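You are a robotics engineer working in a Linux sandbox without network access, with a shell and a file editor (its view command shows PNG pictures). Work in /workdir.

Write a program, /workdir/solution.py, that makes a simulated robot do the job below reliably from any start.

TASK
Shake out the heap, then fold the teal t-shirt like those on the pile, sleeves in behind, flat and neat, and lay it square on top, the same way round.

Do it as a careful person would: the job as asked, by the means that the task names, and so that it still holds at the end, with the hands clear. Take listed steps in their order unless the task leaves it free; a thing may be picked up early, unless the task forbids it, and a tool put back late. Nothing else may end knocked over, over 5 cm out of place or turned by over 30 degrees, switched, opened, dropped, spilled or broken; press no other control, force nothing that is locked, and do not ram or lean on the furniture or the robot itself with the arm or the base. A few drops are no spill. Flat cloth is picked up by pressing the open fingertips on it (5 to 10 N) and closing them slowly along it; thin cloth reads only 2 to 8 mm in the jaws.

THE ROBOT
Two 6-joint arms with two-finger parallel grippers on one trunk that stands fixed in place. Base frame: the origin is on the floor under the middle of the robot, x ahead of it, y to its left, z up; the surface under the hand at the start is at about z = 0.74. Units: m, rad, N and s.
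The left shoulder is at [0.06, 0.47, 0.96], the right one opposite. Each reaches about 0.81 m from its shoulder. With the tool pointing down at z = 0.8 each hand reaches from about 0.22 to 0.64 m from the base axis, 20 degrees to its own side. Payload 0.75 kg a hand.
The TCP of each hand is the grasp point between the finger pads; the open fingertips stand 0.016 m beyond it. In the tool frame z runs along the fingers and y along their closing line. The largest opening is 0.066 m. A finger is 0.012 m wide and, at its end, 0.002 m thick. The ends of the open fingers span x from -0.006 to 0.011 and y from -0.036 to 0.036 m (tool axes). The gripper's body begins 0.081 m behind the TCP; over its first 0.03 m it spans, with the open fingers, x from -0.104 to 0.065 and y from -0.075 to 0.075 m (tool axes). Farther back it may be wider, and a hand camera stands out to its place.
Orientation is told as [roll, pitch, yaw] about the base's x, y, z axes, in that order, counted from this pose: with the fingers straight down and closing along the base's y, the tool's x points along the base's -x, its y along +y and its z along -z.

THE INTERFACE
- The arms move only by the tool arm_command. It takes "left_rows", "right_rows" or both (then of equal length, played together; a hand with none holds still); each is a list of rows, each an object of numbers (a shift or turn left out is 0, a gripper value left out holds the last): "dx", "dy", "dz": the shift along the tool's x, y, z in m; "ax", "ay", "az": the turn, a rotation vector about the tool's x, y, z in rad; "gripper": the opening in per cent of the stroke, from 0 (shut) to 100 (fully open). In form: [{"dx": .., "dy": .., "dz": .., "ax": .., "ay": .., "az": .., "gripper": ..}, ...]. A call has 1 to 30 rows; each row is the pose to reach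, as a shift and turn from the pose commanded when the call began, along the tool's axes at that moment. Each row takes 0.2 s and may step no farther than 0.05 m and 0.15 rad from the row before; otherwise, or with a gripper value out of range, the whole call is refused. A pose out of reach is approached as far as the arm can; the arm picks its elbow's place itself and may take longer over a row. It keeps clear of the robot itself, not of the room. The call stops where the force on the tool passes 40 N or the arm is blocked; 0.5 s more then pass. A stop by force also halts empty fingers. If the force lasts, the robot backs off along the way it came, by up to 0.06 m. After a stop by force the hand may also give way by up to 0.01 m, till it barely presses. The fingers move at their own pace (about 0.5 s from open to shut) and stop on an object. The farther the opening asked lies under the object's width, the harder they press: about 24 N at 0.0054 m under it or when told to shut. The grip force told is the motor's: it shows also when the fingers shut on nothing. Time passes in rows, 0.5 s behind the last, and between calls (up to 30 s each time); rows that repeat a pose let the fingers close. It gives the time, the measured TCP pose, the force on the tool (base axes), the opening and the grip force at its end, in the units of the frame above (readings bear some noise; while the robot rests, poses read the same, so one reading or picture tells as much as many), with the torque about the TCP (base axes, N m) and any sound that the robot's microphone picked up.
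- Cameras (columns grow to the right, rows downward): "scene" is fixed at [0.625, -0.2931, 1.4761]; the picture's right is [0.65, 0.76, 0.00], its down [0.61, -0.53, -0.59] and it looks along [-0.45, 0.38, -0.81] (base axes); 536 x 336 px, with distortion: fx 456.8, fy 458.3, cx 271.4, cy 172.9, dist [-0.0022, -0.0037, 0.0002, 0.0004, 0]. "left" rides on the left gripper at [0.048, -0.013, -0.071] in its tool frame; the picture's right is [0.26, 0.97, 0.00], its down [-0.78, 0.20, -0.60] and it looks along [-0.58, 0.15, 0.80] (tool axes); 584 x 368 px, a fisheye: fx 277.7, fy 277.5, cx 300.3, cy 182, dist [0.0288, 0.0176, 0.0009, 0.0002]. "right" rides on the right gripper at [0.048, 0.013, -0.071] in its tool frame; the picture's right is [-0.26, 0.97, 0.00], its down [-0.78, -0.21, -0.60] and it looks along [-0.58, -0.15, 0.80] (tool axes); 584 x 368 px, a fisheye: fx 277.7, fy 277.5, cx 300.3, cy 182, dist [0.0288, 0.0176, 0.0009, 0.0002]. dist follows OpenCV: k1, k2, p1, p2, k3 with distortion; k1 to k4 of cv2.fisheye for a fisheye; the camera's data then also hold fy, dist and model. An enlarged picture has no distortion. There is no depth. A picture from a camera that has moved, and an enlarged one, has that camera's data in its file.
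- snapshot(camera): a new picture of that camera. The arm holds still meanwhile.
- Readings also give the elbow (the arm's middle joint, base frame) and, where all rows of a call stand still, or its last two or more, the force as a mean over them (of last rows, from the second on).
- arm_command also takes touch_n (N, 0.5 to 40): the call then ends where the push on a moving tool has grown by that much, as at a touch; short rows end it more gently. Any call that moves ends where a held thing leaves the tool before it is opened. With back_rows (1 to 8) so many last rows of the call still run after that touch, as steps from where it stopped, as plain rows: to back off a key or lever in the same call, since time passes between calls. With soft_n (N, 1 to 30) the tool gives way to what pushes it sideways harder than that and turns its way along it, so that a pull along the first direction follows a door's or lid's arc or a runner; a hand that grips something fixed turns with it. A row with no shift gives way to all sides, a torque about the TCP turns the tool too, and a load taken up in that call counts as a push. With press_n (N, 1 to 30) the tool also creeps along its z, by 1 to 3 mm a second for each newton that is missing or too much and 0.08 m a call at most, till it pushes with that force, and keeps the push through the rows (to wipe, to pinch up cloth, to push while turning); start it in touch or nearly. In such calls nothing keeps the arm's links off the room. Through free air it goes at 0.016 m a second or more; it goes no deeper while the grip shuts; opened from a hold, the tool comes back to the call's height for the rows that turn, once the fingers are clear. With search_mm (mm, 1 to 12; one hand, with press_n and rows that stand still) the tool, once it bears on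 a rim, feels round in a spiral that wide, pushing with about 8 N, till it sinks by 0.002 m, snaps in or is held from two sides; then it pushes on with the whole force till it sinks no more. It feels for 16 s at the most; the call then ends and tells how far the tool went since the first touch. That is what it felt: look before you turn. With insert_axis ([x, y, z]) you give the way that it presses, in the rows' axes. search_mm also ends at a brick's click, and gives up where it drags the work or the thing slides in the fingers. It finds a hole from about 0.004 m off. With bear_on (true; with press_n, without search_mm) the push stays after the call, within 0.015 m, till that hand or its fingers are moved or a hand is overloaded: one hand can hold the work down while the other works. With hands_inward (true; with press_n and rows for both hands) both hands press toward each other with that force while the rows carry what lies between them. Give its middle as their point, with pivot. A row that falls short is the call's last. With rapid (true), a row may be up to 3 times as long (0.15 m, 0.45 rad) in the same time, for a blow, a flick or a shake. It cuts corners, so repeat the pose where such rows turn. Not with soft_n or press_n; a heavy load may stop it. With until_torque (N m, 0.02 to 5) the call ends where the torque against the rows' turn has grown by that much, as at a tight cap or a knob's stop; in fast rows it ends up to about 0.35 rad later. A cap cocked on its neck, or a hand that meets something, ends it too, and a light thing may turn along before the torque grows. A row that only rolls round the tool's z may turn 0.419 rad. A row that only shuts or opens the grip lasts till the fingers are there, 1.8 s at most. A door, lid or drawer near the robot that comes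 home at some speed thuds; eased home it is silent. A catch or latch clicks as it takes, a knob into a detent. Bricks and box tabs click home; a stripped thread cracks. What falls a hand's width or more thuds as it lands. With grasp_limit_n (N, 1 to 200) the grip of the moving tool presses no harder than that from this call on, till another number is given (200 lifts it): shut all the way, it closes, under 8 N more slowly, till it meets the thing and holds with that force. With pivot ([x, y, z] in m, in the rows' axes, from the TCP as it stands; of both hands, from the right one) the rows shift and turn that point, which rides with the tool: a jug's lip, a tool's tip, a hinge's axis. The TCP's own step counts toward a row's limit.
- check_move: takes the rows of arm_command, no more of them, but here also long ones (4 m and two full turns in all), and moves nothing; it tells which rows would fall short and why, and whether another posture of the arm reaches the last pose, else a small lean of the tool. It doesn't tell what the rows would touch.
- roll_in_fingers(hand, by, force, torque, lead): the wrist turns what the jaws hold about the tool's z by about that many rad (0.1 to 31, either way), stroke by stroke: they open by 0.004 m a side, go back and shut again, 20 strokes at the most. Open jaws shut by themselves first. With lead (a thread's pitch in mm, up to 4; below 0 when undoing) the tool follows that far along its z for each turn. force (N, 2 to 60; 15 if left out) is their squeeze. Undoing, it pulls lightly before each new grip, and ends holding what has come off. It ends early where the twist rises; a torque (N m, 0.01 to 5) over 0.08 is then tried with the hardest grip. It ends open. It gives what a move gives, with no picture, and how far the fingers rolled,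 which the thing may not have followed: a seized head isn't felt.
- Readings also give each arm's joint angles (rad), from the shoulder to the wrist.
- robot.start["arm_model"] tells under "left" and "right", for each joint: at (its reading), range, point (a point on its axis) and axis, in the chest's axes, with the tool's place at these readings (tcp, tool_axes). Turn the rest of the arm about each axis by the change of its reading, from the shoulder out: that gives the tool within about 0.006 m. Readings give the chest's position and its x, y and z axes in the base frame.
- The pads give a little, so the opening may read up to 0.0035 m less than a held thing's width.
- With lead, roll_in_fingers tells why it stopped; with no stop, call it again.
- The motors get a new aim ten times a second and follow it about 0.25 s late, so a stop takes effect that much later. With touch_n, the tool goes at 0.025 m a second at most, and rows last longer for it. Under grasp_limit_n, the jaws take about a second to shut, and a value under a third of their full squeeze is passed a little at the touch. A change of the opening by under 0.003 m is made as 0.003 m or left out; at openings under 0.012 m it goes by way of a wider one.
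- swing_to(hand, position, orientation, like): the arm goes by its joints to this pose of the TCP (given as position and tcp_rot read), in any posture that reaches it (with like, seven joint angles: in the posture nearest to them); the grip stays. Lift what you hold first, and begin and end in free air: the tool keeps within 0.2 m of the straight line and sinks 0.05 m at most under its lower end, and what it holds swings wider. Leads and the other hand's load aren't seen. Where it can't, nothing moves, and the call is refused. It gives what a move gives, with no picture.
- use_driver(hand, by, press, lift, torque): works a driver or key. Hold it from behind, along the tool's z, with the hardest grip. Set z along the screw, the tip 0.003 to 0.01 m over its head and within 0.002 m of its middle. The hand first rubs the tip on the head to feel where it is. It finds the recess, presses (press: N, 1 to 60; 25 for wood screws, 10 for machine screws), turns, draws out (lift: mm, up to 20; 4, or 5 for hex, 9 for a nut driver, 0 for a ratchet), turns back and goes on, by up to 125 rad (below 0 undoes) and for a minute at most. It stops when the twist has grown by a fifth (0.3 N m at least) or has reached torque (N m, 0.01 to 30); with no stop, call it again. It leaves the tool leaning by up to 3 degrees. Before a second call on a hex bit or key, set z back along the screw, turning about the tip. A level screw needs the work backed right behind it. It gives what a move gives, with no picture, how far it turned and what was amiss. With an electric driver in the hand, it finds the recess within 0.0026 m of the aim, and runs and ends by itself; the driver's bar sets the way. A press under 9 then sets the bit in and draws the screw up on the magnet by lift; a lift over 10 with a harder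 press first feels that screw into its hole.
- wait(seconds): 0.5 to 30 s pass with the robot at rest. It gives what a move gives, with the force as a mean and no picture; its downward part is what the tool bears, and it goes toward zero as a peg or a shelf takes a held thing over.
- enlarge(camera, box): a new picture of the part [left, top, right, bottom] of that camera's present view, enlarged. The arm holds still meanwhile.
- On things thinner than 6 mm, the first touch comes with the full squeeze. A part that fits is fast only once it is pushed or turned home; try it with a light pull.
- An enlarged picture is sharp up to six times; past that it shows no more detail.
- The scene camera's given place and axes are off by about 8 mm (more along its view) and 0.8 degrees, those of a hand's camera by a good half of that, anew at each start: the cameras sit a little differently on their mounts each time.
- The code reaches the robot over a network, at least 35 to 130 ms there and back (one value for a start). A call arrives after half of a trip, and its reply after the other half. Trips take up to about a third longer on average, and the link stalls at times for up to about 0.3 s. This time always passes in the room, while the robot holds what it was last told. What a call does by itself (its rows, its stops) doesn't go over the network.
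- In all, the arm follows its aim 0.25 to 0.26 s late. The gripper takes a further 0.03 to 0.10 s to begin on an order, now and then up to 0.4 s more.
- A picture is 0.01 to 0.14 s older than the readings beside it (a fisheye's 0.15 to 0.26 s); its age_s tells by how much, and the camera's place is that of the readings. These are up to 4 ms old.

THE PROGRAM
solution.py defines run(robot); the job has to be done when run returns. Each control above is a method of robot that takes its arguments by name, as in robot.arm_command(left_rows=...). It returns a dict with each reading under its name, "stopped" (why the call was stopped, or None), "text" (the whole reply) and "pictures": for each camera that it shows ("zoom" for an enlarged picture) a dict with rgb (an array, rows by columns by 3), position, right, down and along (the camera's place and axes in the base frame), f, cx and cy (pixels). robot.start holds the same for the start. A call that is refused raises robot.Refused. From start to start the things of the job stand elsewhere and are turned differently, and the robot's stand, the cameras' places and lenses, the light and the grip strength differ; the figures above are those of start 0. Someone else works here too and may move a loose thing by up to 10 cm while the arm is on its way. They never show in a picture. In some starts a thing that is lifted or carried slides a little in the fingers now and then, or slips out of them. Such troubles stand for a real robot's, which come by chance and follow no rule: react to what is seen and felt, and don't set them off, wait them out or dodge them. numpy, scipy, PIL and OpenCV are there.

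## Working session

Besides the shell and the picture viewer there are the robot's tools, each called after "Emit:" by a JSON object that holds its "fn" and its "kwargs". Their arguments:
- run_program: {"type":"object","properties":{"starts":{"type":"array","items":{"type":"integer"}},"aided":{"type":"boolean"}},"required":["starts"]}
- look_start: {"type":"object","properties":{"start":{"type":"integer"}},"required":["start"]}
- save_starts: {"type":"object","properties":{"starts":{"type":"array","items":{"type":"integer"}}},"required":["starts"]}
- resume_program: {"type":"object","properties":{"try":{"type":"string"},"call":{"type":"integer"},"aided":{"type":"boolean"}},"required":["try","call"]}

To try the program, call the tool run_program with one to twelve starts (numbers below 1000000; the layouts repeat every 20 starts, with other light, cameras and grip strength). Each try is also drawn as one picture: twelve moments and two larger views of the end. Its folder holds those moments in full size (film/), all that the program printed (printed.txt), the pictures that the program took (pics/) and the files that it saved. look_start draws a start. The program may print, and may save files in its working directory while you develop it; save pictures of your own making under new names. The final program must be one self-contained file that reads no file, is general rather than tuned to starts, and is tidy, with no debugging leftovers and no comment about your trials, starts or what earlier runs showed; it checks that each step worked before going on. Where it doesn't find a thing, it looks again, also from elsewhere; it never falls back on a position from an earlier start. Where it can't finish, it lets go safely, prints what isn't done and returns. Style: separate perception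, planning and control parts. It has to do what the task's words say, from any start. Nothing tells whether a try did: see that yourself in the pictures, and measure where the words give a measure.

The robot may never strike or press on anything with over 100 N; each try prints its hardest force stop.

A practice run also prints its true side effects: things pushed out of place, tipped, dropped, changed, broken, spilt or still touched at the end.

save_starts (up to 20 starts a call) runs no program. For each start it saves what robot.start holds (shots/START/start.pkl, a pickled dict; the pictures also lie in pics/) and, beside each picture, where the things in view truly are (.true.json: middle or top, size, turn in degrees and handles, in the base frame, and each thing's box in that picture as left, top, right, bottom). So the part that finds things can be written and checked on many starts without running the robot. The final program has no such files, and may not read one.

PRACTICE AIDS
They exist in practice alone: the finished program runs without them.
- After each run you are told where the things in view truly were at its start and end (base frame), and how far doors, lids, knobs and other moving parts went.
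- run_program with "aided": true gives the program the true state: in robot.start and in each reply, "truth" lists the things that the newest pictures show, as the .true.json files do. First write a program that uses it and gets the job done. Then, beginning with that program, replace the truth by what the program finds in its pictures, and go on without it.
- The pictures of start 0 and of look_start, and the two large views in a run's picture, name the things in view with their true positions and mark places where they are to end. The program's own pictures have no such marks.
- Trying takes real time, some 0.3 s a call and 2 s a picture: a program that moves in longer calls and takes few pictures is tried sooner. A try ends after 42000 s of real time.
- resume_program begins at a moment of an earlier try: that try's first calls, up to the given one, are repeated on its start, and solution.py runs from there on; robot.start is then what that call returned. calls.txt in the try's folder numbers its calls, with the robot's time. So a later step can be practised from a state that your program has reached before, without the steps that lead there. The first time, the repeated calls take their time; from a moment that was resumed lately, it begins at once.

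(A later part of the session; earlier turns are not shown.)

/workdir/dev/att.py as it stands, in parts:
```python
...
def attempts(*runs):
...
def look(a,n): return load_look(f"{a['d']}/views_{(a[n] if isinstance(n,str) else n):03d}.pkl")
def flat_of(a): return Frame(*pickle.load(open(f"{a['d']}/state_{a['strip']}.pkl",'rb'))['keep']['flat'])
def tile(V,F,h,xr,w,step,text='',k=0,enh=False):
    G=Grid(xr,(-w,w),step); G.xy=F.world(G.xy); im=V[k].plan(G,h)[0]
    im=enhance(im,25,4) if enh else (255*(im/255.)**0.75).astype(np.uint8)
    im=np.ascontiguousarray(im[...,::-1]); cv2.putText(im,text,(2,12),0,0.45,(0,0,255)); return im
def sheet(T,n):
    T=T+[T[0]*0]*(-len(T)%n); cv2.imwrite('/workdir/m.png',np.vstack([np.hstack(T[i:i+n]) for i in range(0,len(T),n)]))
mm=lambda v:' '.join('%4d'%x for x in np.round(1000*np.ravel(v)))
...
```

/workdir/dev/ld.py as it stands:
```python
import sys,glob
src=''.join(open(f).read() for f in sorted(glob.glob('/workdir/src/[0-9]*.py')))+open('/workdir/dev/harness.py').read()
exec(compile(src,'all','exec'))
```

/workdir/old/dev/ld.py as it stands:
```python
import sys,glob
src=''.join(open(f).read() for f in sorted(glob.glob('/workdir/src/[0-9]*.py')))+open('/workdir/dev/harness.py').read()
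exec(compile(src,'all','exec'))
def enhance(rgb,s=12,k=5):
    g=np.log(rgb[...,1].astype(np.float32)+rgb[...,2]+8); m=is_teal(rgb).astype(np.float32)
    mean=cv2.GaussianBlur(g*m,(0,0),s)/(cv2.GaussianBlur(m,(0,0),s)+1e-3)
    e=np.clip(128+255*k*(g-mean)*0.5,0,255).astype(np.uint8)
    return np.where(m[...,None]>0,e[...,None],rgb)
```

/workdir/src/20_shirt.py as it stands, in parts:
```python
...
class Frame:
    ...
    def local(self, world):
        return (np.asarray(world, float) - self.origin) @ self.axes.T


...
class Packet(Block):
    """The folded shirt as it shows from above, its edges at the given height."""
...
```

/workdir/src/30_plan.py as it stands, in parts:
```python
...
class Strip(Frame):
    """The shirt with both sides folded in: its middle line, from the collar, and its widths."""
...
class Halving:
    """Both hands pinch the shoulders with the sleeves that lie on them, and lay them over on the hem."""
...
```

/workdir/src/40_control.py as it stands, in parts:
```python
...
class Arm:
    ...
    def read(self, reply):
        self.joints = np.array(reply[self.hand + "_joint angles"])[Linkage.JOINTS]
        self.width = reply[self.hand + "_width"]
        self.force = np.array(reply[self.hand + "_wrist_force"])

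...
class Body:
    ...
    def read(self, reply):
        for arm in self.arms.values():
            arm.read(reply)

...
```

```bash
cd /workdir && sed -n '/^class Packet/,$p' src/20_shirt.py; cat dev/b.sh; cat dev/e43.py; cat dev/p43.py; cat dev/att.py; ls dev
```

```text
class Packet(Block):
    """The folded shirt as it shows from above, its edges at the given height."""

    def __init__(self, views, cloth, collar_way, height):
        block = cloth.as_block(collar_way)
        super().__init__(block.origin, block.angle, block.length, block.width, height)
        self.cloth = cloth
        self.fill = cloth.area / (self.length * self.width)
        self.creases = np.mean([creased_area(view, cloth, height) for view in views])
        self.print_share = min(showing_print(view, cloth, height) for view in views)
        self.widest = float(np.ptp(self.local(cloth.outline)[:, 1]))
        self.sticks_out = float(self.clearance(cloth.outline).max())
        self.print_offset = abs(self.local(cloth.printed.mean(0))[1]) if cloth.print_area > 0.001 else np.inf
        collar = resample(np.vstack([on_side(FRONT_COLLAR, -1)[:0:-1], FRONT_COLLAR]), 0.004)
        places = np.mgrid[-0.02:0.021:0.004, -0.04:0.041:0.004].reshape(2, -1).T + [self.length / 2, 0]
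        seams = Stitching(views, cloth, height - 0.008).along(self.world(collar + places[:, None]))
        self.collar = float(seams.max())
        self.collar_offset = abs(places[seams > self.collar - 0.03, 1].mean())

    def overhang(self, pile):
        """How far its edges lie from those of the pile, at the most."""
        return float(np.abs(pile.local(self.corners()) - pile.local(pile.corners(0.003))).max())

    def faults(self, pile, slack, stacked=False):
        """How it differs from the shirts of the pile by more than is neat; slack widens each limit."""
        longer, wider = self.length - pile.length - 0.008, self.width - pile.width - 0.006
        found = {
            "it is not of the pile's size": max(abs(longer), abs(wider)) > 0.017 + slack / 2,
            "it is not smooth": self.creases > 0.00025 + 0.03 * slack or (stacked and self.print_share < 0.82),
            "it is not square": self.fill < 0.92 - 4 * slack,
            "a part of it sticks out": self.sticks_out > 0.012 + slack / 2 or self.widest > pile.width + 0.029 + slack,
            "its collar does not show on top": self.collar < 0.3 - 10 * slack,
            "its front is off the middle": max(self.collar_offset, self.print_offset) > 0.018 + slack,
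            "it does not lie square on the pile": stacked and self.overhang(pile) > 0.018 + slack}
        return [fault for fault, holds in found.items() if holds]
#!/bin/bash
cd /workdir; cat src/[0-9]*.py dev/harness.py dev/hook.py $1 > solution.py; python3 -m py_compile solution.py && echo built
import glob
def shot(tag,hands=HANDS):
    r=R()
    o=r.enlarge(camera='scene',box=P.get('box',[60,60,440,336])); cv2.imwrite(f'x_{r.n}_{tag}_s.png',o['pictures']['zoom']['rgb'][...,::-1])
    for h in hands: cv2.imwrite(f'x_{r.n}_{tag}_{h[0]}.png',r.snapshot(camera=h)['pictures'][h]['rgb'][...,::-1])
    t=r.shirt(); F=KEEP['F']
    loc=lambda q:r3([*F.local(q[:2]),q[2]-0.74])
    r.note(tag,t.get('top_z'),'corners',[loc(q) for q in t.get('corners')],'own',[loc(q) for q in t.get('own_corners')],'neck',loc(t.get('neck')),[(x['centre'],x.get('yaw')) for k,x in r.things.items() if k.startswith('folded')])
def run(robot):
    exec(open('/workdir/dev/p43.py').read(),globals())
    j=load_job(robot,*SRC); r=R(); V,cl,p,t,x=load_look(f'/workdir/runs/{SRC[0]}/views_{SRC[1]}.pkl'); r.note('P',P)
    experiment(j,j.body,cl)
    r.note('END',r.clock,[(x['centre'],x.get('yaw')) for x in r.things.values()])
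SRC=('053_start65',228)
P=dict(box=[330,60,536,250])
def experiment(j,b,cl):
    H=j.hands; V=load_look(f'/workdir/runs/{SRC[0]}/views_{SRC[1]}.pkl')[0]
    pk=Packet(V,cl,np.array([1.,0]),0.02); KEEP['F']=pk
    c=j.clamp(pk); pile=j.eyes.pile
    b.move(c.lift(),0.15); b.move(c.across(),0.15,rest=3); KEEP['F']=Frame(pile.world([0.004,0]),pile.angle)
    d=c.descent(); b.move({h:p[:3] for h,p in d.items()},0.1); b.move({h:p[3:] for h,p in d.items()},0.1,rest=1); H.unclamp()
    j.eyes.look_at_pile(); shot('e',[])
    top=0.042
    def pats(ax,opening,rows,cols):
        def at(a,l,h): return above(pile.world([a,l]),top+h),ax
        b.travel({'left':at(rows[0],cols[0],0.09)},{'left':opening})
        for i,a in enumerate(rows):
            for l in cols[::(-1)**i]:
                b.move({'left':[(above(b.arms['left'].goal[0],top+0.055),ax),at(a,l,0.055),at(a,l,0.003)]},0.2)
        b.move({'left':[at(a,l,0.07)]},0.2)
    pats(tool_axes(pile.angle,0.7),0.035,(0.03,-0.005,-0.04,-0.07),(0.04,-0.04))
    j.eyes.look_at_pile(); shot('f',[])
    pats(tool_axes(pile.angle-np.pi/2,0.0),0.03,(0.01,-0.05),(0.065,0.022,-0.022,-0.065))
    j.eyes.look_at_pile(); shot('g',[])
    r=R(); r.wait(seconds=10); shot('h',[])
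exec(open('/workdir/dev/ld.py').read())
import re
def attempts(*runs):
    out=[]
    for d in sorted(sum([glob.glob(f'/workdir/runs/{r}_start*') for r in runs],[])):
        s=d.split('start')[-1]; A=[]; looks=[]; H=False
        for l in open(d+'/log.txt'):
            if '# LOOK' in l: look=int(l.split()[2]); looks.append(look)
            if '# STRIP' in l: A.append({'d':d,'strip':look,'name':f'{s}/{len(A)}','stages':looks[-4:],'piles':[]})
            if '# HALVE' in l: H=True
            if '# pinched' in l and H: A[-1]['pinch']=eval(l.split('pinched')[1]); H=False
            if '# ATTEMPT' in l and A: A[-1]['done']=1
            if '# PACKET' in l and A and 'done' not in A[-1]:
                if 'C' in A[-1]: A[-1]['final']=look; A[-1]['piles'].append(look)
                else: A[-1].setdefault('packet',look); A[-1]['last_packet']=look
            if '# clamped True' in l: A[-1]['C']=1
        out+=A
    return out
def look(a,n): return load_look(f"{a['d']}/views_{(a[n] if isinstance(n,str) else n):03d}.pkl")
def flat_of(a): return Frame(*pickle.load(open(f"{a['d']}/state_{a['strip']}.pkl",'rb'))['keep']['flat'])
def tile(V,F,h,xr,w,step,text='',k=0,enh=False):
    G=Grid(xr,(-w,w),step); G.xy=F.world(G.xy); im=V[k].plan(G,h)[0]
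    im=enhance(im,25,4) if enh else (255*(im/255.)**0.75).astype(np.uint8)
    im=np.ascontiguousarray(im[...,::-1]); cv2.putText(im,text,(2,12),0,0.45,(0,0,255)); return im
def sheet(T,n):
    T=T+[T[0]*0]*(-len(T)%n); cv2.imwrite('/workdir/m.png',np.vstack([np.hstack(T[i:i+n]) for i in range(0,len(T),n)]))
mm=lambda v:' '.join('%4d'%x for x in np.round(1000*np.ravel(v)))
def collar_of(V,c,pk,h):
    collar = resample(np.vstack([on_side(FRONT_COLLAR, -1)[:0:-1], FRONT_COLLAR]), 0.004)
    places = np.mgrid[-0.02:0.021:0.004, -0.04:0.041:0.004].reshape(2, -1).T + [pk.length / 2, 0]
    seams = Stitching(V, c, h - 0.008).along(pk.world(collar + places[:, None])); return places[seams > seams.max() - 0.03].mean(0)
def calls(d):
    out={}; f=open(d+'/log.pkl','rb')
    while True:
        try: x=pickle.load(f); out[x[0]]=x
        except EOFError: return out
def tips(a,n,C):
    S=pickle.load(open(f"{a['d']}/state_{a['strip']}.pkl",'rb'))['arms']
    return {h:LINKAGE[h].forward(np.array(C[n][3][h+'_joint angles'])[Linkage.JOINTS]+S[h]['offsets']) for h in HANDS}
after.py
all.py
att.py
b.sh
base0.py
cal1.py
choose_cal.py
choose_views.py
dry.py
e.py
e1.py
e37.py
e38.py
e43.py
fin.py
fm.pkl
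harness.py
hm.py
hm2.py
hm3.py
hmap.py
hook.py
kin.py
ld.py
lib1.py
mock.py
mon.sh
mont.py
need.py
need2.py
p37.py
p38.py
p43.py
pk.py
place.py
q.py
rep.py
sag.py
seq.py
sheet.py
show.sh
sides.py
sides2.py
st.py
sum.sh
v35.py
v36.py
v51.py
v52.py
v53.py
v56.py
v57.py
viz.py
widths.py
xs.py
```

```bash
cd /workdir && cat dev/harness.py dev/hook.py dev/sum.sh dev/all.py; grep -n -E "STRIP|HALVE|PACKET|ATTEMPT|TROUBLE|Trouble|stopped" runs/057_start92/log.txt | cut -c1-260
```

```text
# ---- development harness ----
import os, pickle, time, json, traceback
np.set_printoptions(precision=3, suppress=True, linewidth=200)
class Rec:
    def __init__(s, robot, n0=0):
        s._r=robot; s.start=robot.start; s.Refused=robot.Refused; s.n=n0; s.f=open('log.txt','w'); s.clock=0; s.t0=time.time(); s.truth=robot.start.get('truth'); s.pf=open('log.pkl','wb'); s.things={}
    def __getattr__(s,name):
        def f(**k):
            t=time.time(); o=getattr(s._r,name)(**k); s.n+=1; s.clock=o.get('clock',s.clock)
            if o.get('truth'):
                s.truth=o['truth']; s.things.update({x['name']+(str(x['centre'][2]>0.76) if x['name'].startswith('folded') else ''):x for x in s.truth if 'shirt' in x['name']})
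            hs=[h for h in HANDS if h+'_rows' in k]
            line=f"{s.n} {name} t={s.clock} real={time.time()-t:.0f} "+' '.join(f"{a}={v}" for a,v in k.items() if 'rows' not in a)+(f" STOP={o['stopped']}" if o.get('stopped') else '')
            for h in hs: line+=f" | {h[0]} n={len(k[h+'_rows'])} {o[h+'_position']} F={o[h+'_wrist_force']} w={o[h+'_width']}"
            extra=[l for l in o['text'].split('\n') if not l.startswith(('clock','left_','right_','chest','left joints','right joints','taken'))]
            s.f.write(line+' '+' ; '.join(extra)+'\n'); s.f.flush()
            pickle.dump((s.n,name,k,{a:v for a,v in o.items() if a not in('pictures','text')}),s.pf); s.pf.flush()
            return o
        return f
    def note(s,*a): s.f.write('  # '+' '.join(str(x) for x in a)+'\n'); s.f.flush()
    def shirt(s):
        return s.things.get('teal t-shirt')
def checkpoint(obj,body):
    r=body.robot; body.robot=None
    pickle.dump({'arms':{h:{k:v for k,v in a.__dict__.items() if k!='linkage'} for h,a in body.arms.items()},'obj':obj,'tip':True},open(f'state_{r.n}.pkl','wb')); body.robot=r; r.note('checkpoint',r.n)
def restore(robot,run,n):
    d=pickle.load(open(f'/workdir/runs/{run}/state_{n}.pkl','rb')); body=Body.__new__(Body); body.robot=Rec(robot,n); body.arms={h:Arm(h) for h in HANDS}
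    for h in HANDS: body.arms[h].__dict__.update(d['arms'][h])
    if not d.get('tip'):
        for a in body.arms.values(): a.command,a.goal=[(p+TIP*R[:,2],R) for p,R in (a.command,a.goal)]
    return body,d['obj']
DG=Grid((0.14,0.94),(-0.68,0.52),0.002)
def mosaic(views,grid=DG,height=0.004):
    acc=0;w=0
    for v in views:
        c,d=v.plan(grid,height); d=(d/300)**4; acc=acc+c*d[...,None]; w=w+d
    return (acc/np.maximum(w,1e-9)[...,None]).astype(np.uint8)
def draw(rgb,grid=DG,pts=(),lines=(),text=''):
    im=np.ascontiguousarray(rgb[...,::-1])
    for x in np.arange(-1,1.2,0.1):
        r,c=np.round(grid.cells([x,x])).astype(int)
        if 0<=r<im.shape[0]: im[r,::8]=255; cv2.putText(im,'%.1f'%x,(0,r),0,0.35,(0,255,255))
        if 0<=c<im.shape[1]: im[::8,c]=255; cv2.putText(im,'%.1f'%x,(c,10),0,0.35,(0,255,255))
    for L,col in lines: cv2.polylines(im,[np.round(grid.cells(np.array(L)[:,:2])[:,::-1]).astype(np.int32)],True,col,1)
    for p,col in pts: cv2.circle(im,tuple(int(v) for v in grid.cells(np.array(p[:2]))[::-1]),4,col,1 if col!=(0,0,255) else 2)
    cv2.putText(im,text,(25,im.shape[0]-8),0,0.5,(255,255,255)); return im
def truth_pts(r):
    t=r.shirt()
    return [] if not t else [(p,c) for p,c in zip(t['own_corners']+[t['neck']],[(0,255,0),(0,255,0),(255,0,255),(255,0,255),(0,255,255)])]
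def save_views(r,views,tag,**k):
    pickle.dump(([v.__dict__ for v in views],r.truth),open(f'views_{r.n:03d}_{tag}.pkl','wb'))
    cv2.imwrite(f'top_{r.n:03d}_{tag}.jpg',draw(mosaic(views),pts=truth_pts(r)+k.get('pts',[]),lines=k.get('lines',()),text=f'{r.n} {tag}'))
def load_views(path):
    D=pickle.load(open(path,'rb')); return mk_views(D[0]),D[1]
def mk_views(L):
    out=[]
    for d in L: v=View.__new__(View); v.__dict__.update(d); out.append(v)
    return out
def load_look(path):
    L,t,x=pickle.load(open(path,'rb')); V=mk_views(L); p=Block.__new__(Block); p.__dict__.update(x['pile']); lo,hi=x['outline'].min(0)-0.025,x['outline'].max(0)+0.025
    c=find_cloth(V,Grid((lo[0],hi[0]),(lo[1],hi[1]),0.001),x['height'],None if x['on_pile'] else p); x['wide']=mk_views(x['wide'])
    return V,c,p,next((a for a in t if a['name']=='teal t-shirt'),None),x
def enhance(rgb,s=12,k=5):
    g=np.log(rgb[...,1].astype(np.float32)+rgb[...,2]+8); m=is_teal(rgb).astype(np.float32)
    mean=cv2.GaussianBlur(g*m,(0,0),s)/(cv2.GaussianBlur(m,(0,0),s)+1e-3)
    e=np.clip(128+255*k*(g-mean)*0.5,0,255).astype(np.uint8)
    return np.where(m[...,None]>0,e[...,None],rgb)


# ---- development hooks ----
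import resource
JOB=[None]
def _wrap(cls,name,before=None,after=None):
    f=getattr(cls,name)
    def g(self,*a,**k):
        def safe(h,*x):
            try: h and h(self,*x,**k)
            except OutOfTime: raise
            except Exception: R().note('HOOKFAIL',traceback.format_exc())
        safe(before,*a); o=f(self,*a,**k); safe(after,o,*a)
        return o
    setattr(cls,name,g)
def R(): return JOB[0].body.robot
def r3(x): return np.round(np.array(x,float),3).tolist()
def save_state():
    j=JOB[0]; r=j.body.robot
    pickle.dump({'arms':{h:{k:v for k,v in a.__dict__.items() if k!='linkage'} for h,a in j.body.arms.items()},'clear':j.eyes.clear,'pile':j.eyes.pile and j.eyes.pile.__dict__,
        'job':{k:(v.__dict__ if k in('last','home') and v else v) for k,v in j.__dict__.items() if k not in('body','eyes','hands')},'keep':{k:v for k,v in KEEP.items() if k!='F'}},open(f'state_{r.n}.pkl','wb'))
KEEP={}
def load_job(robot,run,n):
    d=pickle.load(open(f'/workdir/runs/{run}/state_{n}.pkl','rb')); j=Job.__new__(Job); b=j.body=Body.__new__(Body); b.robot=Rec(robot,n); b.arms={h:Arm(h) for h in HANDS}
    for h in HANDS: b.arms[h].__dict__.update(d['arms'][h])
    j.eyes,j.hands=Eyes(b),Hands(b); j.eyes.clear=d['clear']; j.eyes.pile=Block.__new__(Block); j.eyes.pile.__dict__.update(d['pile']); j.__dict__.update(d['job']); KEEP.update(d['keep']); JOB[0]=j
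    if j.__dict__.get('last'): l=Lay.__new__(Lay); l.__dict__.update(j.last); j.last=l
    if j.__dict__.get('home'): l=Block.__new__(Block); l.__dict__.update(j.home); j.home=l
    return j
def _closeup(self,o,views,outline,height,pile=None):
    r=R(); V,c=o; t=r.shirt() or {}; p=self.pile
    pickle.dump(([v.__dict__ for v in V],list(r.things.values()),dict(wide=[v.__dict__ for v in views],outline=outline,height=height,pile=p.__dict__,on_pile=pile is None)),open(f'views_{r.n:03d}.pkl','wb'))
    r.note('LOOK',r.n,'area',c and round(c.area,4),'pile',r3([*p.origin,np.degrees(p.angle),p.length,p.width,p.height]),'truth',[t.get(k) for k in('lies_open','top_z','neck')],[(x['centre'][:2],x['yaw']) for k,x in r.things.items() if k.startswith('folded')],'rss',resource.getrusage(0).ru_maxrss//1024)
    save_state()
_wrap(Eyes,'close_up',after=_closeup)
_wrap(Eyes,'calibrate',after=lambda s,o:R().note('CAL',o,[r3(a.offsets) for a in s.body.arms.values()]))
_wrap(Shirt,'__init__',after=lambda s,o,*a:JOB[0] and R().note('SHIRT flat',s.lies_flat,'hem',s.shows_hem,'yoke',s.shows_yoke,'up',s.face_up,'smooth',s.is_smooth(),'sleeves',r3([s.sleeve_out(k) for k in SIDES]),'score',round(s.yoke.score,2),r3(list(s.yoke.terms.values())),r3(s.yoke.origin),'met',r3(list(s.flat.met.values())),round(s.flat.seams,2),round(s.flat.hem_width,3),r3([*s.flat.origin,s.flat.angle]),'hemc',s.hem_corners and r3(s.hem_corners)))
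_wrap(Strip,'__init__',after=lambda s,o,*a:JOB[0] and R().note('STRIP',{k:r3(list(v.values())) for k,v in s.edges.items()},r3(list(s.widths.values())),round(s.length,3)))
_wrap(Hands,'take',before=lambda s,l,m:R().note('LAY',l.hold,{h:r3(p) for h,p in l.points.items()},r3([l.first_angle,l.angle,l.lead,*l.centre]),r3([g[0] for g in l.grips.values()])))
_wrap(Hands,'lay_out',after=lambda s,o,l:R().note('span',round(l.span,3)))
_wrap(Hands,'take_tip',before=lambda s,p,m:R().note('HANG',r3(p)))
_wrap(Hands,'lead',before=lambda s,L,m:R().note('STROKE',*[(l.hand,r3(l.start),r3(l.end),max(h for _,h in l.waypoints)) for l in L]))
_wrap(Packet,'__init__',after=lambda s,o,*a:JOB[0] and R().note('PACKET',r3([*s.origin,np.degrees(s.angle),s.length,s.width]),'fill',r3(s.fill),'out',r3(s.sticks_out),'print',r3(s.print_offset),'collar',r3([s.collar,s.collar_offset]),'crease',round(1e4*s.creases,1),'share',r3(s.print_share),'wmax',r3(np.ptp(s.local(s.cloth.outline)[:,1])),'overhang',r3(s.overhang(JOB[0].eyes.pile))))
_wrap(Hands,'halve',before=lambda s,l,m:R().note('HALVE',l.half))
_wrap(Hands,'clamp',before=lambda s,c:R().note('CLAMP',r3([*c.toward.values(),c.hang]),[r3(c.held[h]) for h in HANDS],c.in_reach()))
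_wrap(Hands,'push',before=lambda s,p:R().note('PUSH',p.hand,r3(p.axes[:,2]),r3(p.start),r3(p.end),r3(p.shift)))
_wrap(Hands,'pinch',after=lambda s,o,g,*a:R().note('pinched',[(r3(s.body.arms[h].tip()),r3(s.body.arms[h].force),s.body.arms[h].width) for h in g]))
_wrap(Hands,'let_go',before=lambda s:R().note('TROUBLE',traceback.format_exc().strip().split('\n')[-1]))
_wrap(Job,'__init__',after=lambda s,o,r:JOB.__setitem__(0,s))
_wrap(Hands,'clamp',after=lambda s,o,c:R().note('clamped',o,[a.width for a in s.body.arms.values()]))
_wrap(Job,'fold_sides',before=lambda s,sh:KEEP.update(flat=(sh.flat.origin,sh.flat.angle)))
_wrap(Packet,'faults',after=lambda s,o,*a,**k:R().note('FAULTS',o))
_wrap(Job,'attempt',before=lambda s,*a:R().note('ATTEMPT',a))
_wrap(Hands,'take_off',before=lambda s,*a:R().note('TAKEOFF'))
_calibrate=calibrate
def calibrate(v):
    o=_calibrate(v); R().note('agreeing',round(o[1],3)); return o
class OutOfTime(Exception): pass
LIMIT=[55*60]
def _limit(s,*a):
    if time.time()-R().t0>LIMIT[0]: raise OutOfTime()
_wrap(Job,'open_further',before=_limit)
def vary(n): pass
_run=run
def run(robot):
    r=Rec(robot); vary(int(os.getcwd().split('start')[-1].split('_')[0]))
    try: _run(r)
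    except OutOfTime: r.note('OUT OF TIME')
    except Exception: r.note('CRASH',traceback.format_exc()); raise SystemExit('crash: '+traceback.format_exc().strip().split('\n')[-1])
    r.note('END',r.clock,list(r.things.values()))
#!/bin/bash
cd /workdir; for d in runs/$1_start*; do echo -n "== ${d##*start} "; grep -E '# (LAY|HANG|TROUBLE|STRIP|PACKET|PUSH|END|OUT|FAULTS|ATTEMPT|TAKEOFF|clamped|CRASH)' $d/log.txt | sed 's/  # //; s/STRIP {.*}/STRIP/; s/<run_path>.Trouble: //' | awk -v all=$2 '{ if($1=="LAY") s=substr($2,1,1); else if($1=="HANG") s="H"; else if($1=="END") s=$1" "$2; else if($1=="PUSH") s="P"; else if ($1=="ATTEMPT") {s="A"; skip=0} else if($1=="PACKET") { if(skip&&!all) next; s="\n   "$0; skip=1} else { s=$0; if($1=="clamped") skip=0 }; printf "%s ", s} END{print ""}'; done
# every attempt of a batch: strip, packet on the table, on the pile (left and right camera)
exec(open('/workdir/dev/ld.py').read())
rows=[]
def tile(V,F,h,xr,w,text,k=0,pile=None):
    G=Grid(xr,(-w,w),(xr[1]-xr[0])/210); L=G.xy.copy(); G2=Grid(xr,(-w,w),G.step); G2.xy=F.world(L)
    im=np.ascontiguousarray((255*(V[k].plan(G2,h)[0]/255.)**0.75).astype(np.uint8)[...,::-1])
    if pile is not None: cv2.polylines(im,[np.round(G.cells(F.local(pile))[:,::-1]).astype(np.int32)],True,(0,255,255),1)
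    cv2.putText(im,text,(2,12),0,0.45,(0,0,255)); return im
for d in sorted(glob.glob(f'/workdir/runs/{sys.argv[1]}_start*')):
    s=d.split('start')[-1]; A=[]
    if len(sys.argv)>2 and s not in sys.argv[2:]: continue
    for l in open(d+'/log.txt'):
        if '# LOOK' in l: look=int(l.split()[2])
        if '# STRIP' in l: A.append({'strip':look})
        if '# ATTEMPT' in l and A: A[-1]['done']=1
        if '# PACKET' in l and A and 'done' not in A[-1]:
            if 'C' in A[-1]: A[-1]['final']=look
            else: A[-1].setdefault('packet',look)
        if '# clamped True' in l: A[-1]['C']=1
    for i,a in enumerate(A):
        V,c,p,t,x=load_look(f"{d}/views_{a['strip']:03d}.pkl"); st=Strip(c,Frame(*pickle.load(open(f"{d}/state_{a['strip']}.pkl",'rb'))['keep']['flat']))
        row=[tile(V,Frame(st.world([-0.21,0]),st.angle+np.pi),0.008,(-0.23,0.23),0.125,f'{s}/{i}',1)]
        for k,cams in (('packet',[1]),('final',[0,1])):
            for cam in cams:
                if k in a:
                    V,c,p,t,x=load_look(f"{d}/views_{a[k]:03d}.pkl"); row.append(tile(V,c.as_block(p.axes[0]),x['height'],(-0.145,0.145),0.135,'',cam))
                else: row.append(np.zeros((210,196,3),np.uint8))
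        rows.append(np.hstack(row))
if len(rows)%2: rows.append(rows[0]*0)
cv2.imwrite('/workdir/m.png',np.vstack([np.hstack(rows[i:i+2]) for i in range(0,len(rows),2)]))
42:  # ATTEMPT (0.0, False)
134:110 arm_command t=172.8 real=26 rapid=True STOP=stopped in row 3 (left hand): the held thing left the tool; the commanded pose is now the measured one | l n=9 [0.3497, -0.0551, 0.9032] F=[-3.2, 4.1, -0.3] w=0.0 | r n=9 [0.4615, -0.2646, 0.9057] F=[1.1, 0.6
135:  # TROUBLE <run_path>.Trouble: an arm was stopped on its way
197:159 arm_command t=248.4 real=28 touch_n=4 STOP=stopped in row 4 (right hand): the force on the tool changed by as much as was asked; the commanded pose now lies on the row's line, as far along as the tool got | l n=4 [0.4175, 0.1756, 1.2018] F=[-2.5, 1.1, 
295:237 arm_command t=361.6 real=23 touch_n=4 STOP=stopped in row 4 (right hand): the force on the tool changed by as much as was asked; the commanded pose now lies on the row's line, as far along as the tool got | l n=4 [0.4039, 0.0974, 1.2519] F=[-1.4, -1.4,
412:  # STRIP {'shoulders': [0.089, -0.095], 'middle': [0.095, -0.083], 'hem': [0.078, -0.1]} [0.184, 0.179, 0.178] 0.423
418:    _wrap(Hands,'halve',before=lambda s,l,m:R().note('HALVE',l.half))
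438:  # PACKET [0.504, -0.062, 13.486, 0.193, 0.194] fill 0.956 out 0.003 print 0.001 collar [0.435, 0.033] crease 13.0 share 0.859 wmax 0.2 overhang 0.372
440:  # ATTEMPT (0.00125, True)
520:406 arm_command t=587.6 real=26 touch_n=4 STOP=stopped in row 4 (right hand): the force on the tool changed by as much as was asked; the commanded pose now lies on the row's line, as far along as the tool got | l n=4 [0.4142, 0.167, 1.2042] F=[-2.7, -0.7, 
700:  # STRIP {'shoulders': [0.088, -0.089], 'middle': [0.092, -0.088], 'hem': [0.075, -0.089]} [0.177, 0.18, 0.165] 0.43
706:    _wrap(Hands,'halve',before=lambda s,l,m:R().note('HALVE',l.half))
716:552 arm_command t=783.9 real=8  STOP=stopped in row 4 (left hand): the held thing left the tool; the commanded pose is now the measured one | l n=8 [0.2906, 0.0383, 0.8367] F=[0.1, -0.4, -1.2] w=0.0 | r n=8 [0.3192, -0.1411, 0.8425] F=[1.1, 0.6, -1.8] w=0.
717:  # TROUBLE <run_path>.Trouble: an arm was stopped on its way
```

```bash
cd /workdir && sed -i "s/R().note('HALVE',l.half)/R().note('HALVE',{h:r3(v) for h,v in l.held.items()},r3(l.shift))/" dev/hook.py && cat > /tmp/a.py <<'E'
exec(open('/workdir/dev/att.py').read())
A=attempts('057'); T=[]
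for a in A:
    V,c,p,t,x=look(a,'strip'); st=Strip(c,flat_of(a)); H=Halving(c,st)
    s=f"{a['name']} strip@{a['strip']} len {st.length:.3f} org {st.origin[0]:.3f} held L {mm(H.held['left'])} R {mm(H.held['right'])} shift {mm(H.shift)}"
    if 'packet' in a:
        V2,c2,p,t2,x=look(a,'packet'); pk=Packet(V2,c2,-st.axes[0],0.02)
        L=st.local(c2.outline)
        s+=f" | pk {pk.length:.3f} x {pk.width:.3f} cr {1e4*pk.creases:.1f} fold {-L[:,0].max():.3f} far {-L[:,0].min():.3f} neck {mm([*st.local(t2['neck'][:2]),t2['neck'][2]-0.74])} top {t2['top_z']}"
        T.append(tile(V2,pk,0.02,(-0.14,0.14),0.12,0.001,a['name'],1))
    print(s)
sheet(T,6)
E
python3 /tmp/a.py
```

```text
84/0 strip@263 len 0.415 org 0.260 held L   42  -75 R   42   76 shift   10    6 | pk 0.232 x 0.183 cr 0.1 fold 0.154 far 0.387 neck -384   -9    5 top 0.784
85/0 strip@309 len 0.425 org 0.252 held L   44  -77 R   42   73 shift    2    8 | pk 0.211 x 0.180 cr 0.6 fold 0.155 far 0.370 neck -366   -5    9 top 0.783
86/0 strip@206 len 0.425 org 0.266 held L   52  -77 R   42   66 shift   16   11 | pk 0.216 x 0.175 cr 0.3 fold 0.146 far 0.365 neck -358    4   11 top 0.778
87/0 strip@205 len 0.425 org 0.249 held L   42  -69 R   42   65 shift    0    8 | pk 0.201 x 0.173 cr 13.9 fold 0.158 far 0.365 neck -318   16   47 top 0.799
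87/1 strip@406 len 0.425 org 0.273 held L   57  -79 R   42   71 shift   23   10 | pk 0.220 x 0.181 cr 3.4 fold 0.128 far 0.362 neck -347    5   16 top 0.788
88/0 strip@224 len 0.413 org 0.261 held L   42  -76 R   42   71 shift   11    9 | pk 0.233 x 0.184 cr 0.1 fold 0.151 far 0.386 neck -386   12    2 top 0.777
89/0 strip@465 len 0.427 org 0.265 held L   58  -82 R   42   70 shift   15   12 | pk 0.222 x 0.172 cr 0.5 fold 0.145 far 0.373 neck -362    2   10 top 0.775
90/0 strip@225 len 0.423 org 0.279 held L   43  -80 R   42   74 shift   29    9 | pk 0.218 x 0.191 cr 0.1 fold 0.131 far 0.356 neck -351   14    2 top 0.781
91/0 strip@239 len 0.425 org 0.271 held L   57  -81 R   42   75 shift   21    9 | pk 0.221 x 0.188 cr 0.5 fold 0.143 far 0.369 neck -361    9    2 top 0.782
92/0 strip@329 len 0.425 org 0.260 held L   63  -83 R   42   74 shift   10   10 | pk 0.193 x 0.194 cr 13.0 fold 0.146 far 0.347 neck -283   25   33 top 0.799
92/1 strip@546 len 0.430 org 0.247 held L   42  -80 R   42   68 shift    0   12
95/0 strip@395 len 0.422 org 0.255 held L   45  -74 R   42   71 shift    5    7 | pk 0.218 x 0.181 cr 0.1 fold 0.154 far 0.374 neck -371   18    2 top 0.781
98/0 strip@238 len 0.424 org 0.248 held L   62  -76 R   42   66 shift    0   11 | pk 0.190 x 0.179 cr 12.2 fold 0.158 far 0.362 neck -305   12   38 top 0.805
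98/1 strip@452 len 0.428 org 0.256 held L   58  -80 R   42   72 shift    6   10 | pk 0.213 x 0.178 cr 0.1 fold 0.151 far 0.373 neck -363    3    3 top 0.782
99/0 strip@255 len 0.417 org 0.247 held L   47  -75 R   42   68 shift    0    9 | pk 0.196 x 0.177 cr 12.1 fold 0.170 far 0.366 neck -300    2   33 top 0.81
99/1 strip@498 len 0.428 org 0.251 held L   50  -80 R   42   74 shift    1    9 | pk 0.203 x 0.187 cr 8.7 fold 0.161 far 0.369 neck -310   28   36 top 0.805
```

View /workdir/m.png

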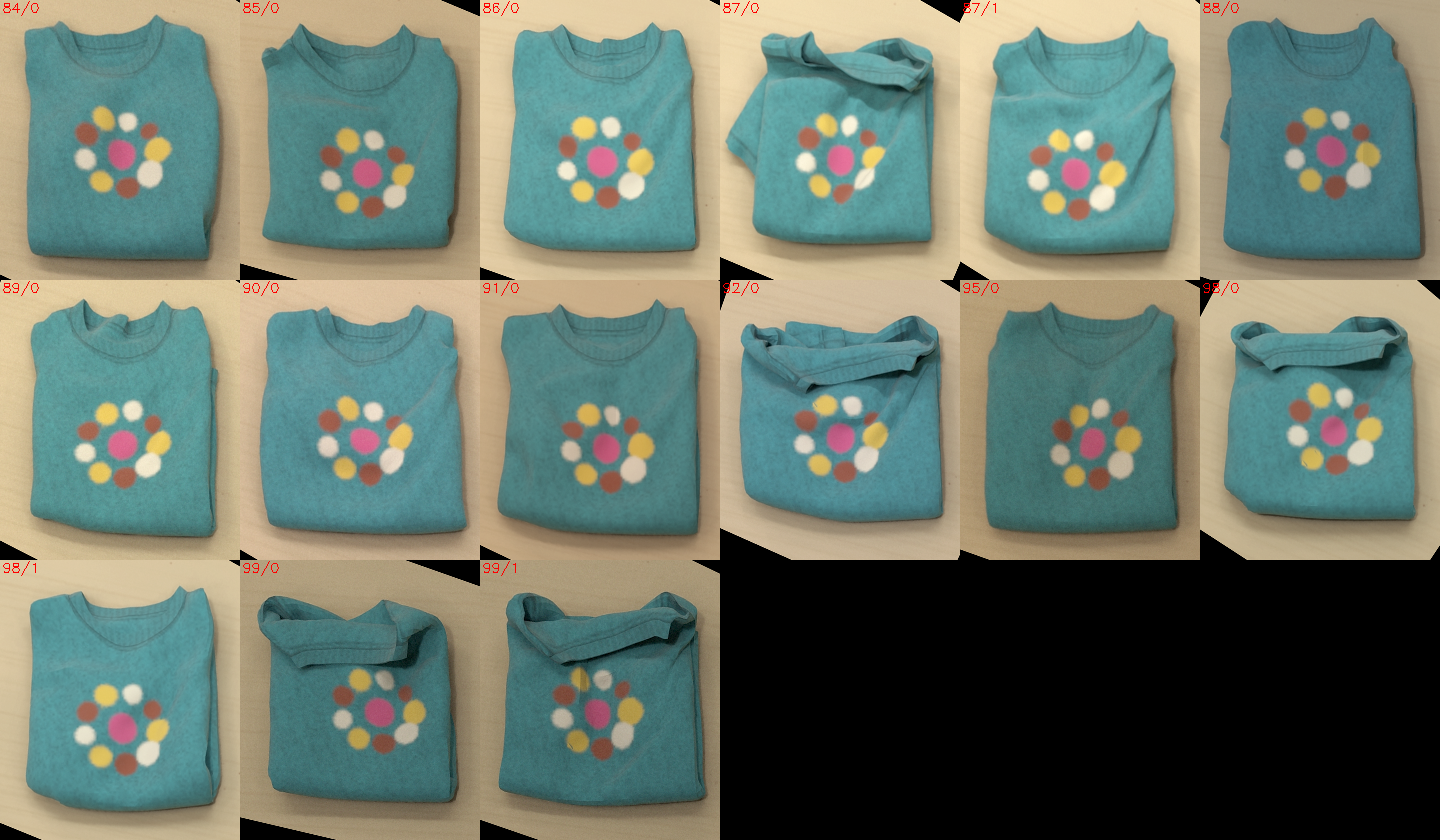

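```bash
cd /workdir && diff <(sed -n '/^class Halving/,/^def clamp_axes/p' old/v056/30_plan.py) <(sed -n '/^class Halving/,/^def clamp_axes/p' src/30_plan.py); diff <(sed -n '/def halve/,/def clamp/p' old/v056/45_hands.py) <(sed -n '/def halve/,/def clamp/p' src/45_hands.py); cat > /tmp/a.py <<'E'
exec(open('/workdir/dev/att.py').read())
A=attempts('056','055'); T=[]
for a in A:
    V,c,p,t,x=look(a,'strip'); st=Strip(c,flat_of(a)); H=Halving(c,st)
    s=f"{a['name']} len {st.length:.3f} org {st.origin[0]:.3f} neck0 {mm([*st.local(t['neck'][:2]),t['neck'][2]-0.74]) if t else ''}"
    if 'packet' in a:
        V2,c2,p,t2,x=look(a,'packet'); pk=Packet(V2,c2,-st.axes[0],0.02)
        L=st.local(c2.outline)
        s+=f" | pk {pk.length:.3f} x {pk.width:.3f} cr {1e4*pk.creases:.1f} fold {-L[:,0].max():.3f} far {-L[:,0].min():.3f}"
    print(s)
E
python3 /tmp/a.py
```

```text
2c2
<     """Both hands lift the shoulders and lay them over on the hem."""
---
>     """Both hands pinch the shoulders with the sleeves that lie on them, and lay them over on the hem."""
4c4,5
<     END = 0.324  # how far from the collar's first place the hands let go
---
>     GRIP, END = 0.042, 0.324  # how far from the collar's first place the hands take hold, at the least, and let go
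>     DRIFT = 0.006  # how far the shoulders slide to the robot's left as they are let go
7,9c8,17
<         self.strip = strip
<         edges, turn = cloth.edges(strip, -0.06, -0.04), wrap(strip.angle - np.pi)
<         self.half = {hand: abs(edges[-OUTER[hand]]) - 0.014 for hand in HANDS}
---
>         self.strip, self.held = strip, {}
>         outline, turn = strip.local(cloth.outline), wrap(strip.angle - np.pi)
>         for hand in HANDS:
>             side = -OUTER[hand]
>             corner = outline[np.argmax(outline @ [0.6, side])]
>             back = float(np.clip(0.012 - corner[0], self.GRIP, 0.075))
>             self.held[hand] = back, cloth.edges(strip, -back - 0.018, -back + 0.002)[side] - 0.014 * side
>         # On their way up the hands draw the strip within easy reach and bring the shoulders to its middle.
>         self.shift = np.array([max(0.0, strip.origin[0] - TABLE_EDGE - 0.015),
>                                self.DRIFT - np.mean([left for _, left in self.held.values()])])
12a21,27
>     def pose(self, hand, back, height, swing, spread):
>         """The pose for the shoulders so far from the collar's first place, so high and turned over by swing."""
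>         farther, left = self.held[hand][0] - self.GRIP, self.held[hand][1] - OUTER[hand] * spread
>         shift = self.shift * [min(swing, 1), swing / np.pi]
>         point = self.strip.world(shift + [-back - farther * np.cos(swing), left])
>         return above(point, height - farther * np.sin(swing)), self.axes[hand]
> 
14,15c29
<         return {hand: [(above(self.strip.world([-back, -OUTER[hand] * (self.half[hand] + spread)]), height),
<                         self.axes[hand]) for back, height in keys] for hand in HANDS}
---
>         return {hand: [self.pose(hand, *key, spread) for key in keys] for hand in HANDS}
18c32
<         return self.poses([(0.08, 0.14)], 0.04)
---
>         return {hand: self.pose(hand, 0.08, 0.14, 0.0, 0.04) for hand in HANDS}
21c35
<         return {hand: (path[0][0][:2], path[0][1]) for hand, path in self.poses([(0.042, 0.0)], 0.0).items()}
---
>         return {hand: (self.strip.world([-back, left]), self.axes[hand]) for hand, (back, left) in self.held.items()}
24c38
<         return self.poses([(0.048, 0.03), (0.05, 0.1), (0.055, 0.2)])
---
>         return self.poses([(0.048, 0.03, 0.0), (0.05, 0.1, 0.6), (0.055, 0.2, 1.15)])
27c41,42
<         return self.poses([(0.135, 0.19), (self.END - 0.09, 0.12), (self.END - 0.026, 0.055), (self.END, 0.035)])
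---
>         return self.poses([(0.135, 0.19, 1.5), (self.END - 0.09, 0.12, 2.1), (self.END - 0.026, 0.055, 2.7),
>                            (self.END, 0.035, np.pi)])
30c45,50
<         return self.poses([(self.END + 0.003, 0.032), (self.END + 0.025, 0.03), (self.END + 0.03, 0.09)])
---
>         """The opening fingers comb the collar forward, both to the same line."""
>         paths = self.poses([(self.END + 0.003, 0.032, np.pi)])
>         for hand, (back, _) in self.held.items():
>             paths[hand] += [self.pose(hand, self.END + back - self.GRIP + run, height, np.pi, 0.007)
>                             for run, height in ((0.025, 0.03), (0.03, 0.09))]
>         return paths
33c53
<         return self.poses([(0.27, 0.2)], 0.1)
---
>         return {hand: self.pose(hand, 0.27, 0.2, 0.0, 0.1) for hand in HANDS}
2c2
<         self.body.travel({hand: path[0] for hand, path in halving.approach().items()})
---
>         self.body.travel(halving.approach())
8c8
<         self.body.travel({hand: path[0] for hand, path in halving.away().items()})
---
>         self.body.travel(halving.away())Traceback (most recent call last):
  File "/tmp/a.py", line 2, in <module>
    A=attempts('056','055'); T=[]
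  File "<string>", line 16, in attempts
IndexError: list index out of range
```

```bash
cd /workdir && sed -i "s/attempts('056','055')/attempts('056','053','052')/" /tmp/a.py && python3 /tmp/a.py; for s in 87 99; do awk '/# STRIP/{c++} c==1' runs/057_start$s/log.txt | grep -E '^[0-9]+ arm_command|pinched' | head -10 | cut -c1-250; done
```

```text
48/0 len 0.428 org 0.277 neck0  -17   -1    2 | pk 0.216 x 0.199 cr 0.2 fold 0.162 far 0.386
48/1 len 0.421 org 0.267 neck0  -17   -8    2 | pk 0.212 x 0.191 cr 0.0 fold 0.165 far 0.382
49/0 len 0.428 org 0.262 neck0  -18  -10    2 | pk 0.224 x 0.189 cr 0.5 fold 0.161 far 0.391
49/1 len 0.425 org 0.256 neck0  -12   -9    2 | pk 0.227 x 0.195 cr 0.3 fold 0.155 far 0.385
50/0 len 0.412 org 0.263 neck0  -15   -6    2 | pk 0.226 x 0.195 cr 0.6 fold 0.161 far 0.392
50/1 len 0.413 org 0.271 neck0  -13  -10    2 | pk 0.222 x 0.178 cr 0.2 fold 0.165 far 0.390
51/0 len 0.422 org 0.256 neck0  -11    2    2 | pk 0.224 x 0.205 cr 0.5 fold 0.165 far 0.394
52/0 len 0.418 org 0.255 neck0  -17   -7    2 | pk 0.216 x 0.201 cr 0.2 fold 0.155 far 0.379
52/1 len 0.425 org 0.243 neck0  -19  -12    2 | pk 0.220 x 0.185 cr 0.6 fold 0.158 far 0.387
53/0 len 0.421 org 0.252 neck0  -13  -11    2 | pk 0.217 x 0.176 cr 0.2 fold 0.162 far 0.387
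53/1 len 0.423 org 0.265 neck0  -17   -8    2 | pk 0.220 x 0.199 cr 0.1 fold 0.161 far 0.389
54/0 len 0.431 org 0.249 neck0  -14   -5    2 | pk 0.221 x 0.192 cr 0.1 fold 0.163 far 0.386
55/0 len 0.421 org 0.267 neck0  -13  -13    2 | pk 0.220 x 0.205 cr 0.2 fold 0.153 far 0.382
55/1 len 0.424 org 0.258 neck0  -14   -6    2
56/0 len 0.427 org 0.247 neck0  -23   -6    2 | pk 0.216 x 0.200 cr 0.1 fold 0.161 far 0.382
56/1 len 0.427 org 0.250 neck0  -23    1    2 | pk 0.221 x 0.201 cr 0.5 fold 0.158 far 0.391
57/0 len 0.427 org 0.246 neck0  -15   -3    2 | pk 0.221 x 0.193 cr 0.2 fold 0.160 far 0.385
58/0 len 0.427 org 0.261 neck0  -14   -5    2 | pk 0.229 x 0.192 cr 0.4 fold 0.159 far 0.395
59/0 len 0.431 org 0.215 neck0  -22  -13    2 | pk 0.223 x 0.180 cr 0.1 fold 0.163 far 0.388
60/0 len 0.424 org 0.283 neck0   -7   -4    2 | pk 0.229 x 0.177 cr 0.3 fold 0.154 far 0.386
61/0 len 0.422 org 0.262 neck0   -7   -2    2 | pk 0.212 x 0.170 cr 0.2 fold 0.160 far 0.383
64/0 len 0.428 org 0.259 neck0  -12    9    2 | pk 0.225 x 0.179 cr 0.1 fold 0.166 far 0.391
65/0 len 0.427 org 0.241 neck0  -16   -6    2 | pk 0.216 x 0.174 cr 0.3 fold 0.161 far 0.385
67/0 len 0.412 org 0.261 neck0  -20    5    2 | pk 0.216 x 0.183 cr 0.7 fold 0.158 far 0.379
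68/0 len 0.430 org 0.243 neck0  -13   -1    2 | pk 0.221 x 0.173 cr 1.8 fold 0.167 far 0.392
69/0 len 0.427 org 0.252 neck0  -15   -4    2 | pk 0.223 x 0.174 cr 0.0 fold 0.161 far 0.388
70/0 len 0.423 org 0.251 neck0  -21    2    2 | pk 0.222 x 0.158 cr 0.6 fold 0.166 far 0.393
71/0 len 0.429 org 0.267 neck0   -9    1    3 | pk 0.213 x 0.191 cr 1.3 fold 0.162 far 0.377
72/0 len 0.429 org 0.246 neck0  | pk 0.214 x 0.204 cr 8.2 fold 0.144 far 0.376
72/1 len 0.428 org 0.259 neck0  | pk 0.217 x 0.173 cr 0.3 fold 0.163 far 0.389
72/2 len 0.440 org 0.243 neck0  | pk 0.211 x 0.188 cr 0.7 fold 0.159 far 0.373
73/0 len 0.428 org 0.259 neck0  | pk 0.217 x 0.187 cr 0.2 fold 0.157 far 0.379
74/0 len 0.429 org 0.261 neck0  | pk 0.217 x 0.179 cr 1.2 fold 0.161 far 0.380
74/1 len 0.423 org 0.286 neck0  | pk 0.219 x 0.182 cr 0.6 fold 0.164 far 0.390
75/0 len 0.420 org 0.291 neck0  | pk 0.225 x 0.192 cr 0.1 fold 0.160 far 0.393
76/0 len 0.420 org 0.254 neck0  | pk 0.218 x 0.173 cr 1.8 fold 0.157 far 0.387
77/0 len 0.408 org 0.242 neck0  | pk 0.219 x 0.192 cr 1.3 fold 0.159 far 0.383
77/1 len 0.424 org 0.238 neck0  | pk 0.215 x 0.178 cr 3.8 fold 0.155 far 0.376
77/2 len 0.428 org 0.242 neck0  | pk 0.216 x 0.193 cr 0.5 fold 0.167 far 0.386
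78/0 len 0.420 org 0.268 neck0  | pk 0.209 x 0.198 cr 0.2 fold 0.154 far 0.372
78/1 len 0.431 org 0.258 neck0  | pk 0.222 x 0.197 cr 0.4 fold 0.152 far 0.388
78/2 len 0.421 org 0.250 neck0  | pk 0.212 x 0.177 cr 0.2 fold 0.161 far 0.377
78/3 len 0.429 org 0.269 neck0  | pk 0.222 x 0.209 cr 0.3 fold 0.155 far 0.388
79/0 len 0.431 org 0.258 neck0  | pk 0.220 x 0.190 cr 0.3 fold 0.156 far 0.379
80/0 len 0.413 org 0.283 neck0  | pk 0.227 x 0.189 cr 0.0 fold 0.162 far 0.398
80/1 len 0.423 org 0.266 neck0  | pk 0.214 x 0.187 cr 0.1 fold 0.163 far 0.380
81/0 len 0.411 org 0.294 neck0  | pk 0.239 x 0.178 cr 0.1 fold 0.158 far 0.400
81/1 len 0.430 org 0.255 neck0  | pk 0.221 x 0.186 cr 0.3 fold 0.160 far 0.391
81/2 len 0.423 org 0.257 neck0  | pk 0.198 x 0.175 cr 11.7 fold 0.164 far 0.368
81/3 len 0.415 org 0.258 neck0  | pk 0.219 x 0.160 cr 0.0 fold 0.157 far 0.390
82/0 len 0.425 org 0.249 neck0  | pk 0.222 x 0.165 cr 0.4 fold 0.162 far 0.381
83/0 len 0.424 org 0.267 neck0  | pk 0.222 x 0.181 cr 4.5 fold 0.156 far 0.389
83/1 len 0.425 org 0.277 neck0  | pk 0.222 x 0.185 cr 0.3 fold 0.159 far 0.389
206 arm_command t=282.4 real=2 rapid=True | l n=9 [0.3245, 0.0609, 0.9018] F=[0.9, 0.0, 1.4] w=0.066 | r n=9 [0.3448, -0.1672, 0.8944] F=[0.7, 0.3, 0.5] w=0.066 
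207 arm_command t=283.7 real=1 rapid=True | l n=1 [0.2874, 0.017, 0.8225] F=[-2.5, 3.2, 0.9] w=0.035 | r n=1 [0.3006, -0.1293, 0.8194] F=[0.0, 0.7, 0.9] w=0.033 
208 arm_command t=284.8 real=7  | l n=3 [0.2896, 0.0165, 0.7649] F=[-1.5, 2.1, 2.6] w=0.032 | r n=3 [0.3011, -0.1293, 0.7618] F=[0.0, -0.4, 2.5] w=0.033 
209 arm_command t=285.6 real=14  | l n=1 [0.2909, 0.0143, 0.7632] F=[-2.6, 3.8, 8.5] w=0.0318 | r n=1 [0.301, -0.1286, 0.7603] F=[-2.8, -2.7, 10.6] w=0.033 
210 arm_command t=287.1 real=32 grasp_limit_n=25 | l n=1 [0.2946, 0.0128, 0.7638] F=[-0.4, 0.6, 4.9] w=0.002 | r n=1 [0.3018, -0.1278, 0.7602] F=[-1.6, -2.8, 8.9] w=0.0045 
  # pinched [([0.29, 0.006, 0.748], [-0.4, 0.6, 4.9], 0.002), ([0.301, -0.118, 0.747], [-1.6, -2.8, 8.9], 0.0045)]
211 arm_command t=289.3 real=41  | l n=8 [0.3033, 0.0229, 0.9592] F=[-0.1, -0.8, -2.1] w=0.002 | r n=8 [0.3158, -0.1374, 0.9529] F=[0.0, 0.6, -2.3] w=0.0043 
212 arm_command t=292.3 real=60  | l n=12 [0.5714, 0.0429, 0.7987] F=[-0.7, 0.0, 1.4] w=0.002 | r n=12 [0.5854, -0.114, 0.7941] F=[-3.6, -0.5, 1.1] w=0.0045 
213 arm_command t=294.1 real=35  | l n=6 [0.5991, 0.0478, 0.8466] F=[-0.9, 0.4, -0.2] w=0.025 | r n=6 [0.615, -0.1169, 0.842] F=[-0.2, -0.3, -1.9] w=0.0255 
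214 arm_command t=295.1 real=10 rapid=True | l n=2 [0.5153, 0.1411, 0.96] F=[2.9, -2.6, 0.0] w=0.025 | r n=2 [0.5467, -0.2113, 0.9545] F=[5.3, 1.4, 0.0] w=0.0255 
256 arm_command t=354.6 real=2 rapid=True | l n=9 [0.327, 0.1114, 0.8922] F=[0.5, 0.1, 1.8] w=0.066 | r n=9 [0.3394, -0.1328, 0.8968] F=[0.6, -0.3, 0.3] w=0.0655 
257 arm_command t=355.6 real=1 rapid=True | l n=1 [0.287, 0.067, 0.818] F=[-0.3, -0.8, 1.2] w=0.0345 | r n=1 [0.2968, -0.0924, 0.8221] F=[0.7, 0.5, 0.7] w=0.0354 
258 arm_command t=356.8 real=6  | l n=2 [0.2853, 0.0658, 0.7591] F=[-0.5, 0.1, 3.0] w=0.0316 | r n=2 [0.2974, -0.0916, 0.7633] F=[0.0, -0.1, 1.2] w=0.0325 
259 arm_command t=357.6 real=10  | l n=1 [0.2859, 0.0649, 0.758] F=[-1.1, 2.8, 8.8] w=0.0315 | r n=1 [0.2978, -0.0907, 0.7608] F=[-1.5, -2.7, 8.6] w=0.0323 
260 arm_command t=359.5 real=28 grasp_limit_n=25 | l n=1 [0.2897, 0.0635, 0.758] F=[0.2, 1.9, 6.4] w=0.0036 | r n=1 [0.3014, -0.0895, 0.7605] F=[-0.4, 0.0, 7.4] w=0.0036 
  # pinched [([0.297, 0.057, 0.747], [0.2, 1.9, 6.4], 0.0036), ([0.301, -0.081, 0.745], [-0.4, 0.0, 7.4], 0.0036)]
261 arm_command t=361.7 real=44  | l n=8 [0.3036, 0.0716, 0.9469] F=[0.4, -1.7, -1.5] w=0.0034 | r n=8 [0.3112, -0.1028, 0.9539] F=[0.3, 1.2, -2.7] w=0.0034 
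262 arm_command t=364.9 real=66  | l n=12 [0.5645, 0.0722, 0.7901] F=[-0.8, 0.9, 0.5] w=0.0034 | r n=12 [0.5809, -0.095, 0.7957] F=[-5.4, -2.6, 1.1] w=0.0034 
263 arm_command t=366.8 real=25  | l n=6 [0.599, 0.0769, 0.8416] F=[5.6, -2.9, -0.9] w=0.0253 | r n=6 [0.6124, -0.0971, 0.851] F=[-1.6, -1.4, -1.0] w=0.0253 
264 arm_command t=368.2 real=5 rapid=True | l n=2 [0.5165, 0.1842, 0.9472] F=[2.3, -1.5, -0.2] w=0.0253 | r n=2 [0.5333, -0.1828, 0.9532] F=[3.1, 0.9, -1.2] w=0.0253 
```

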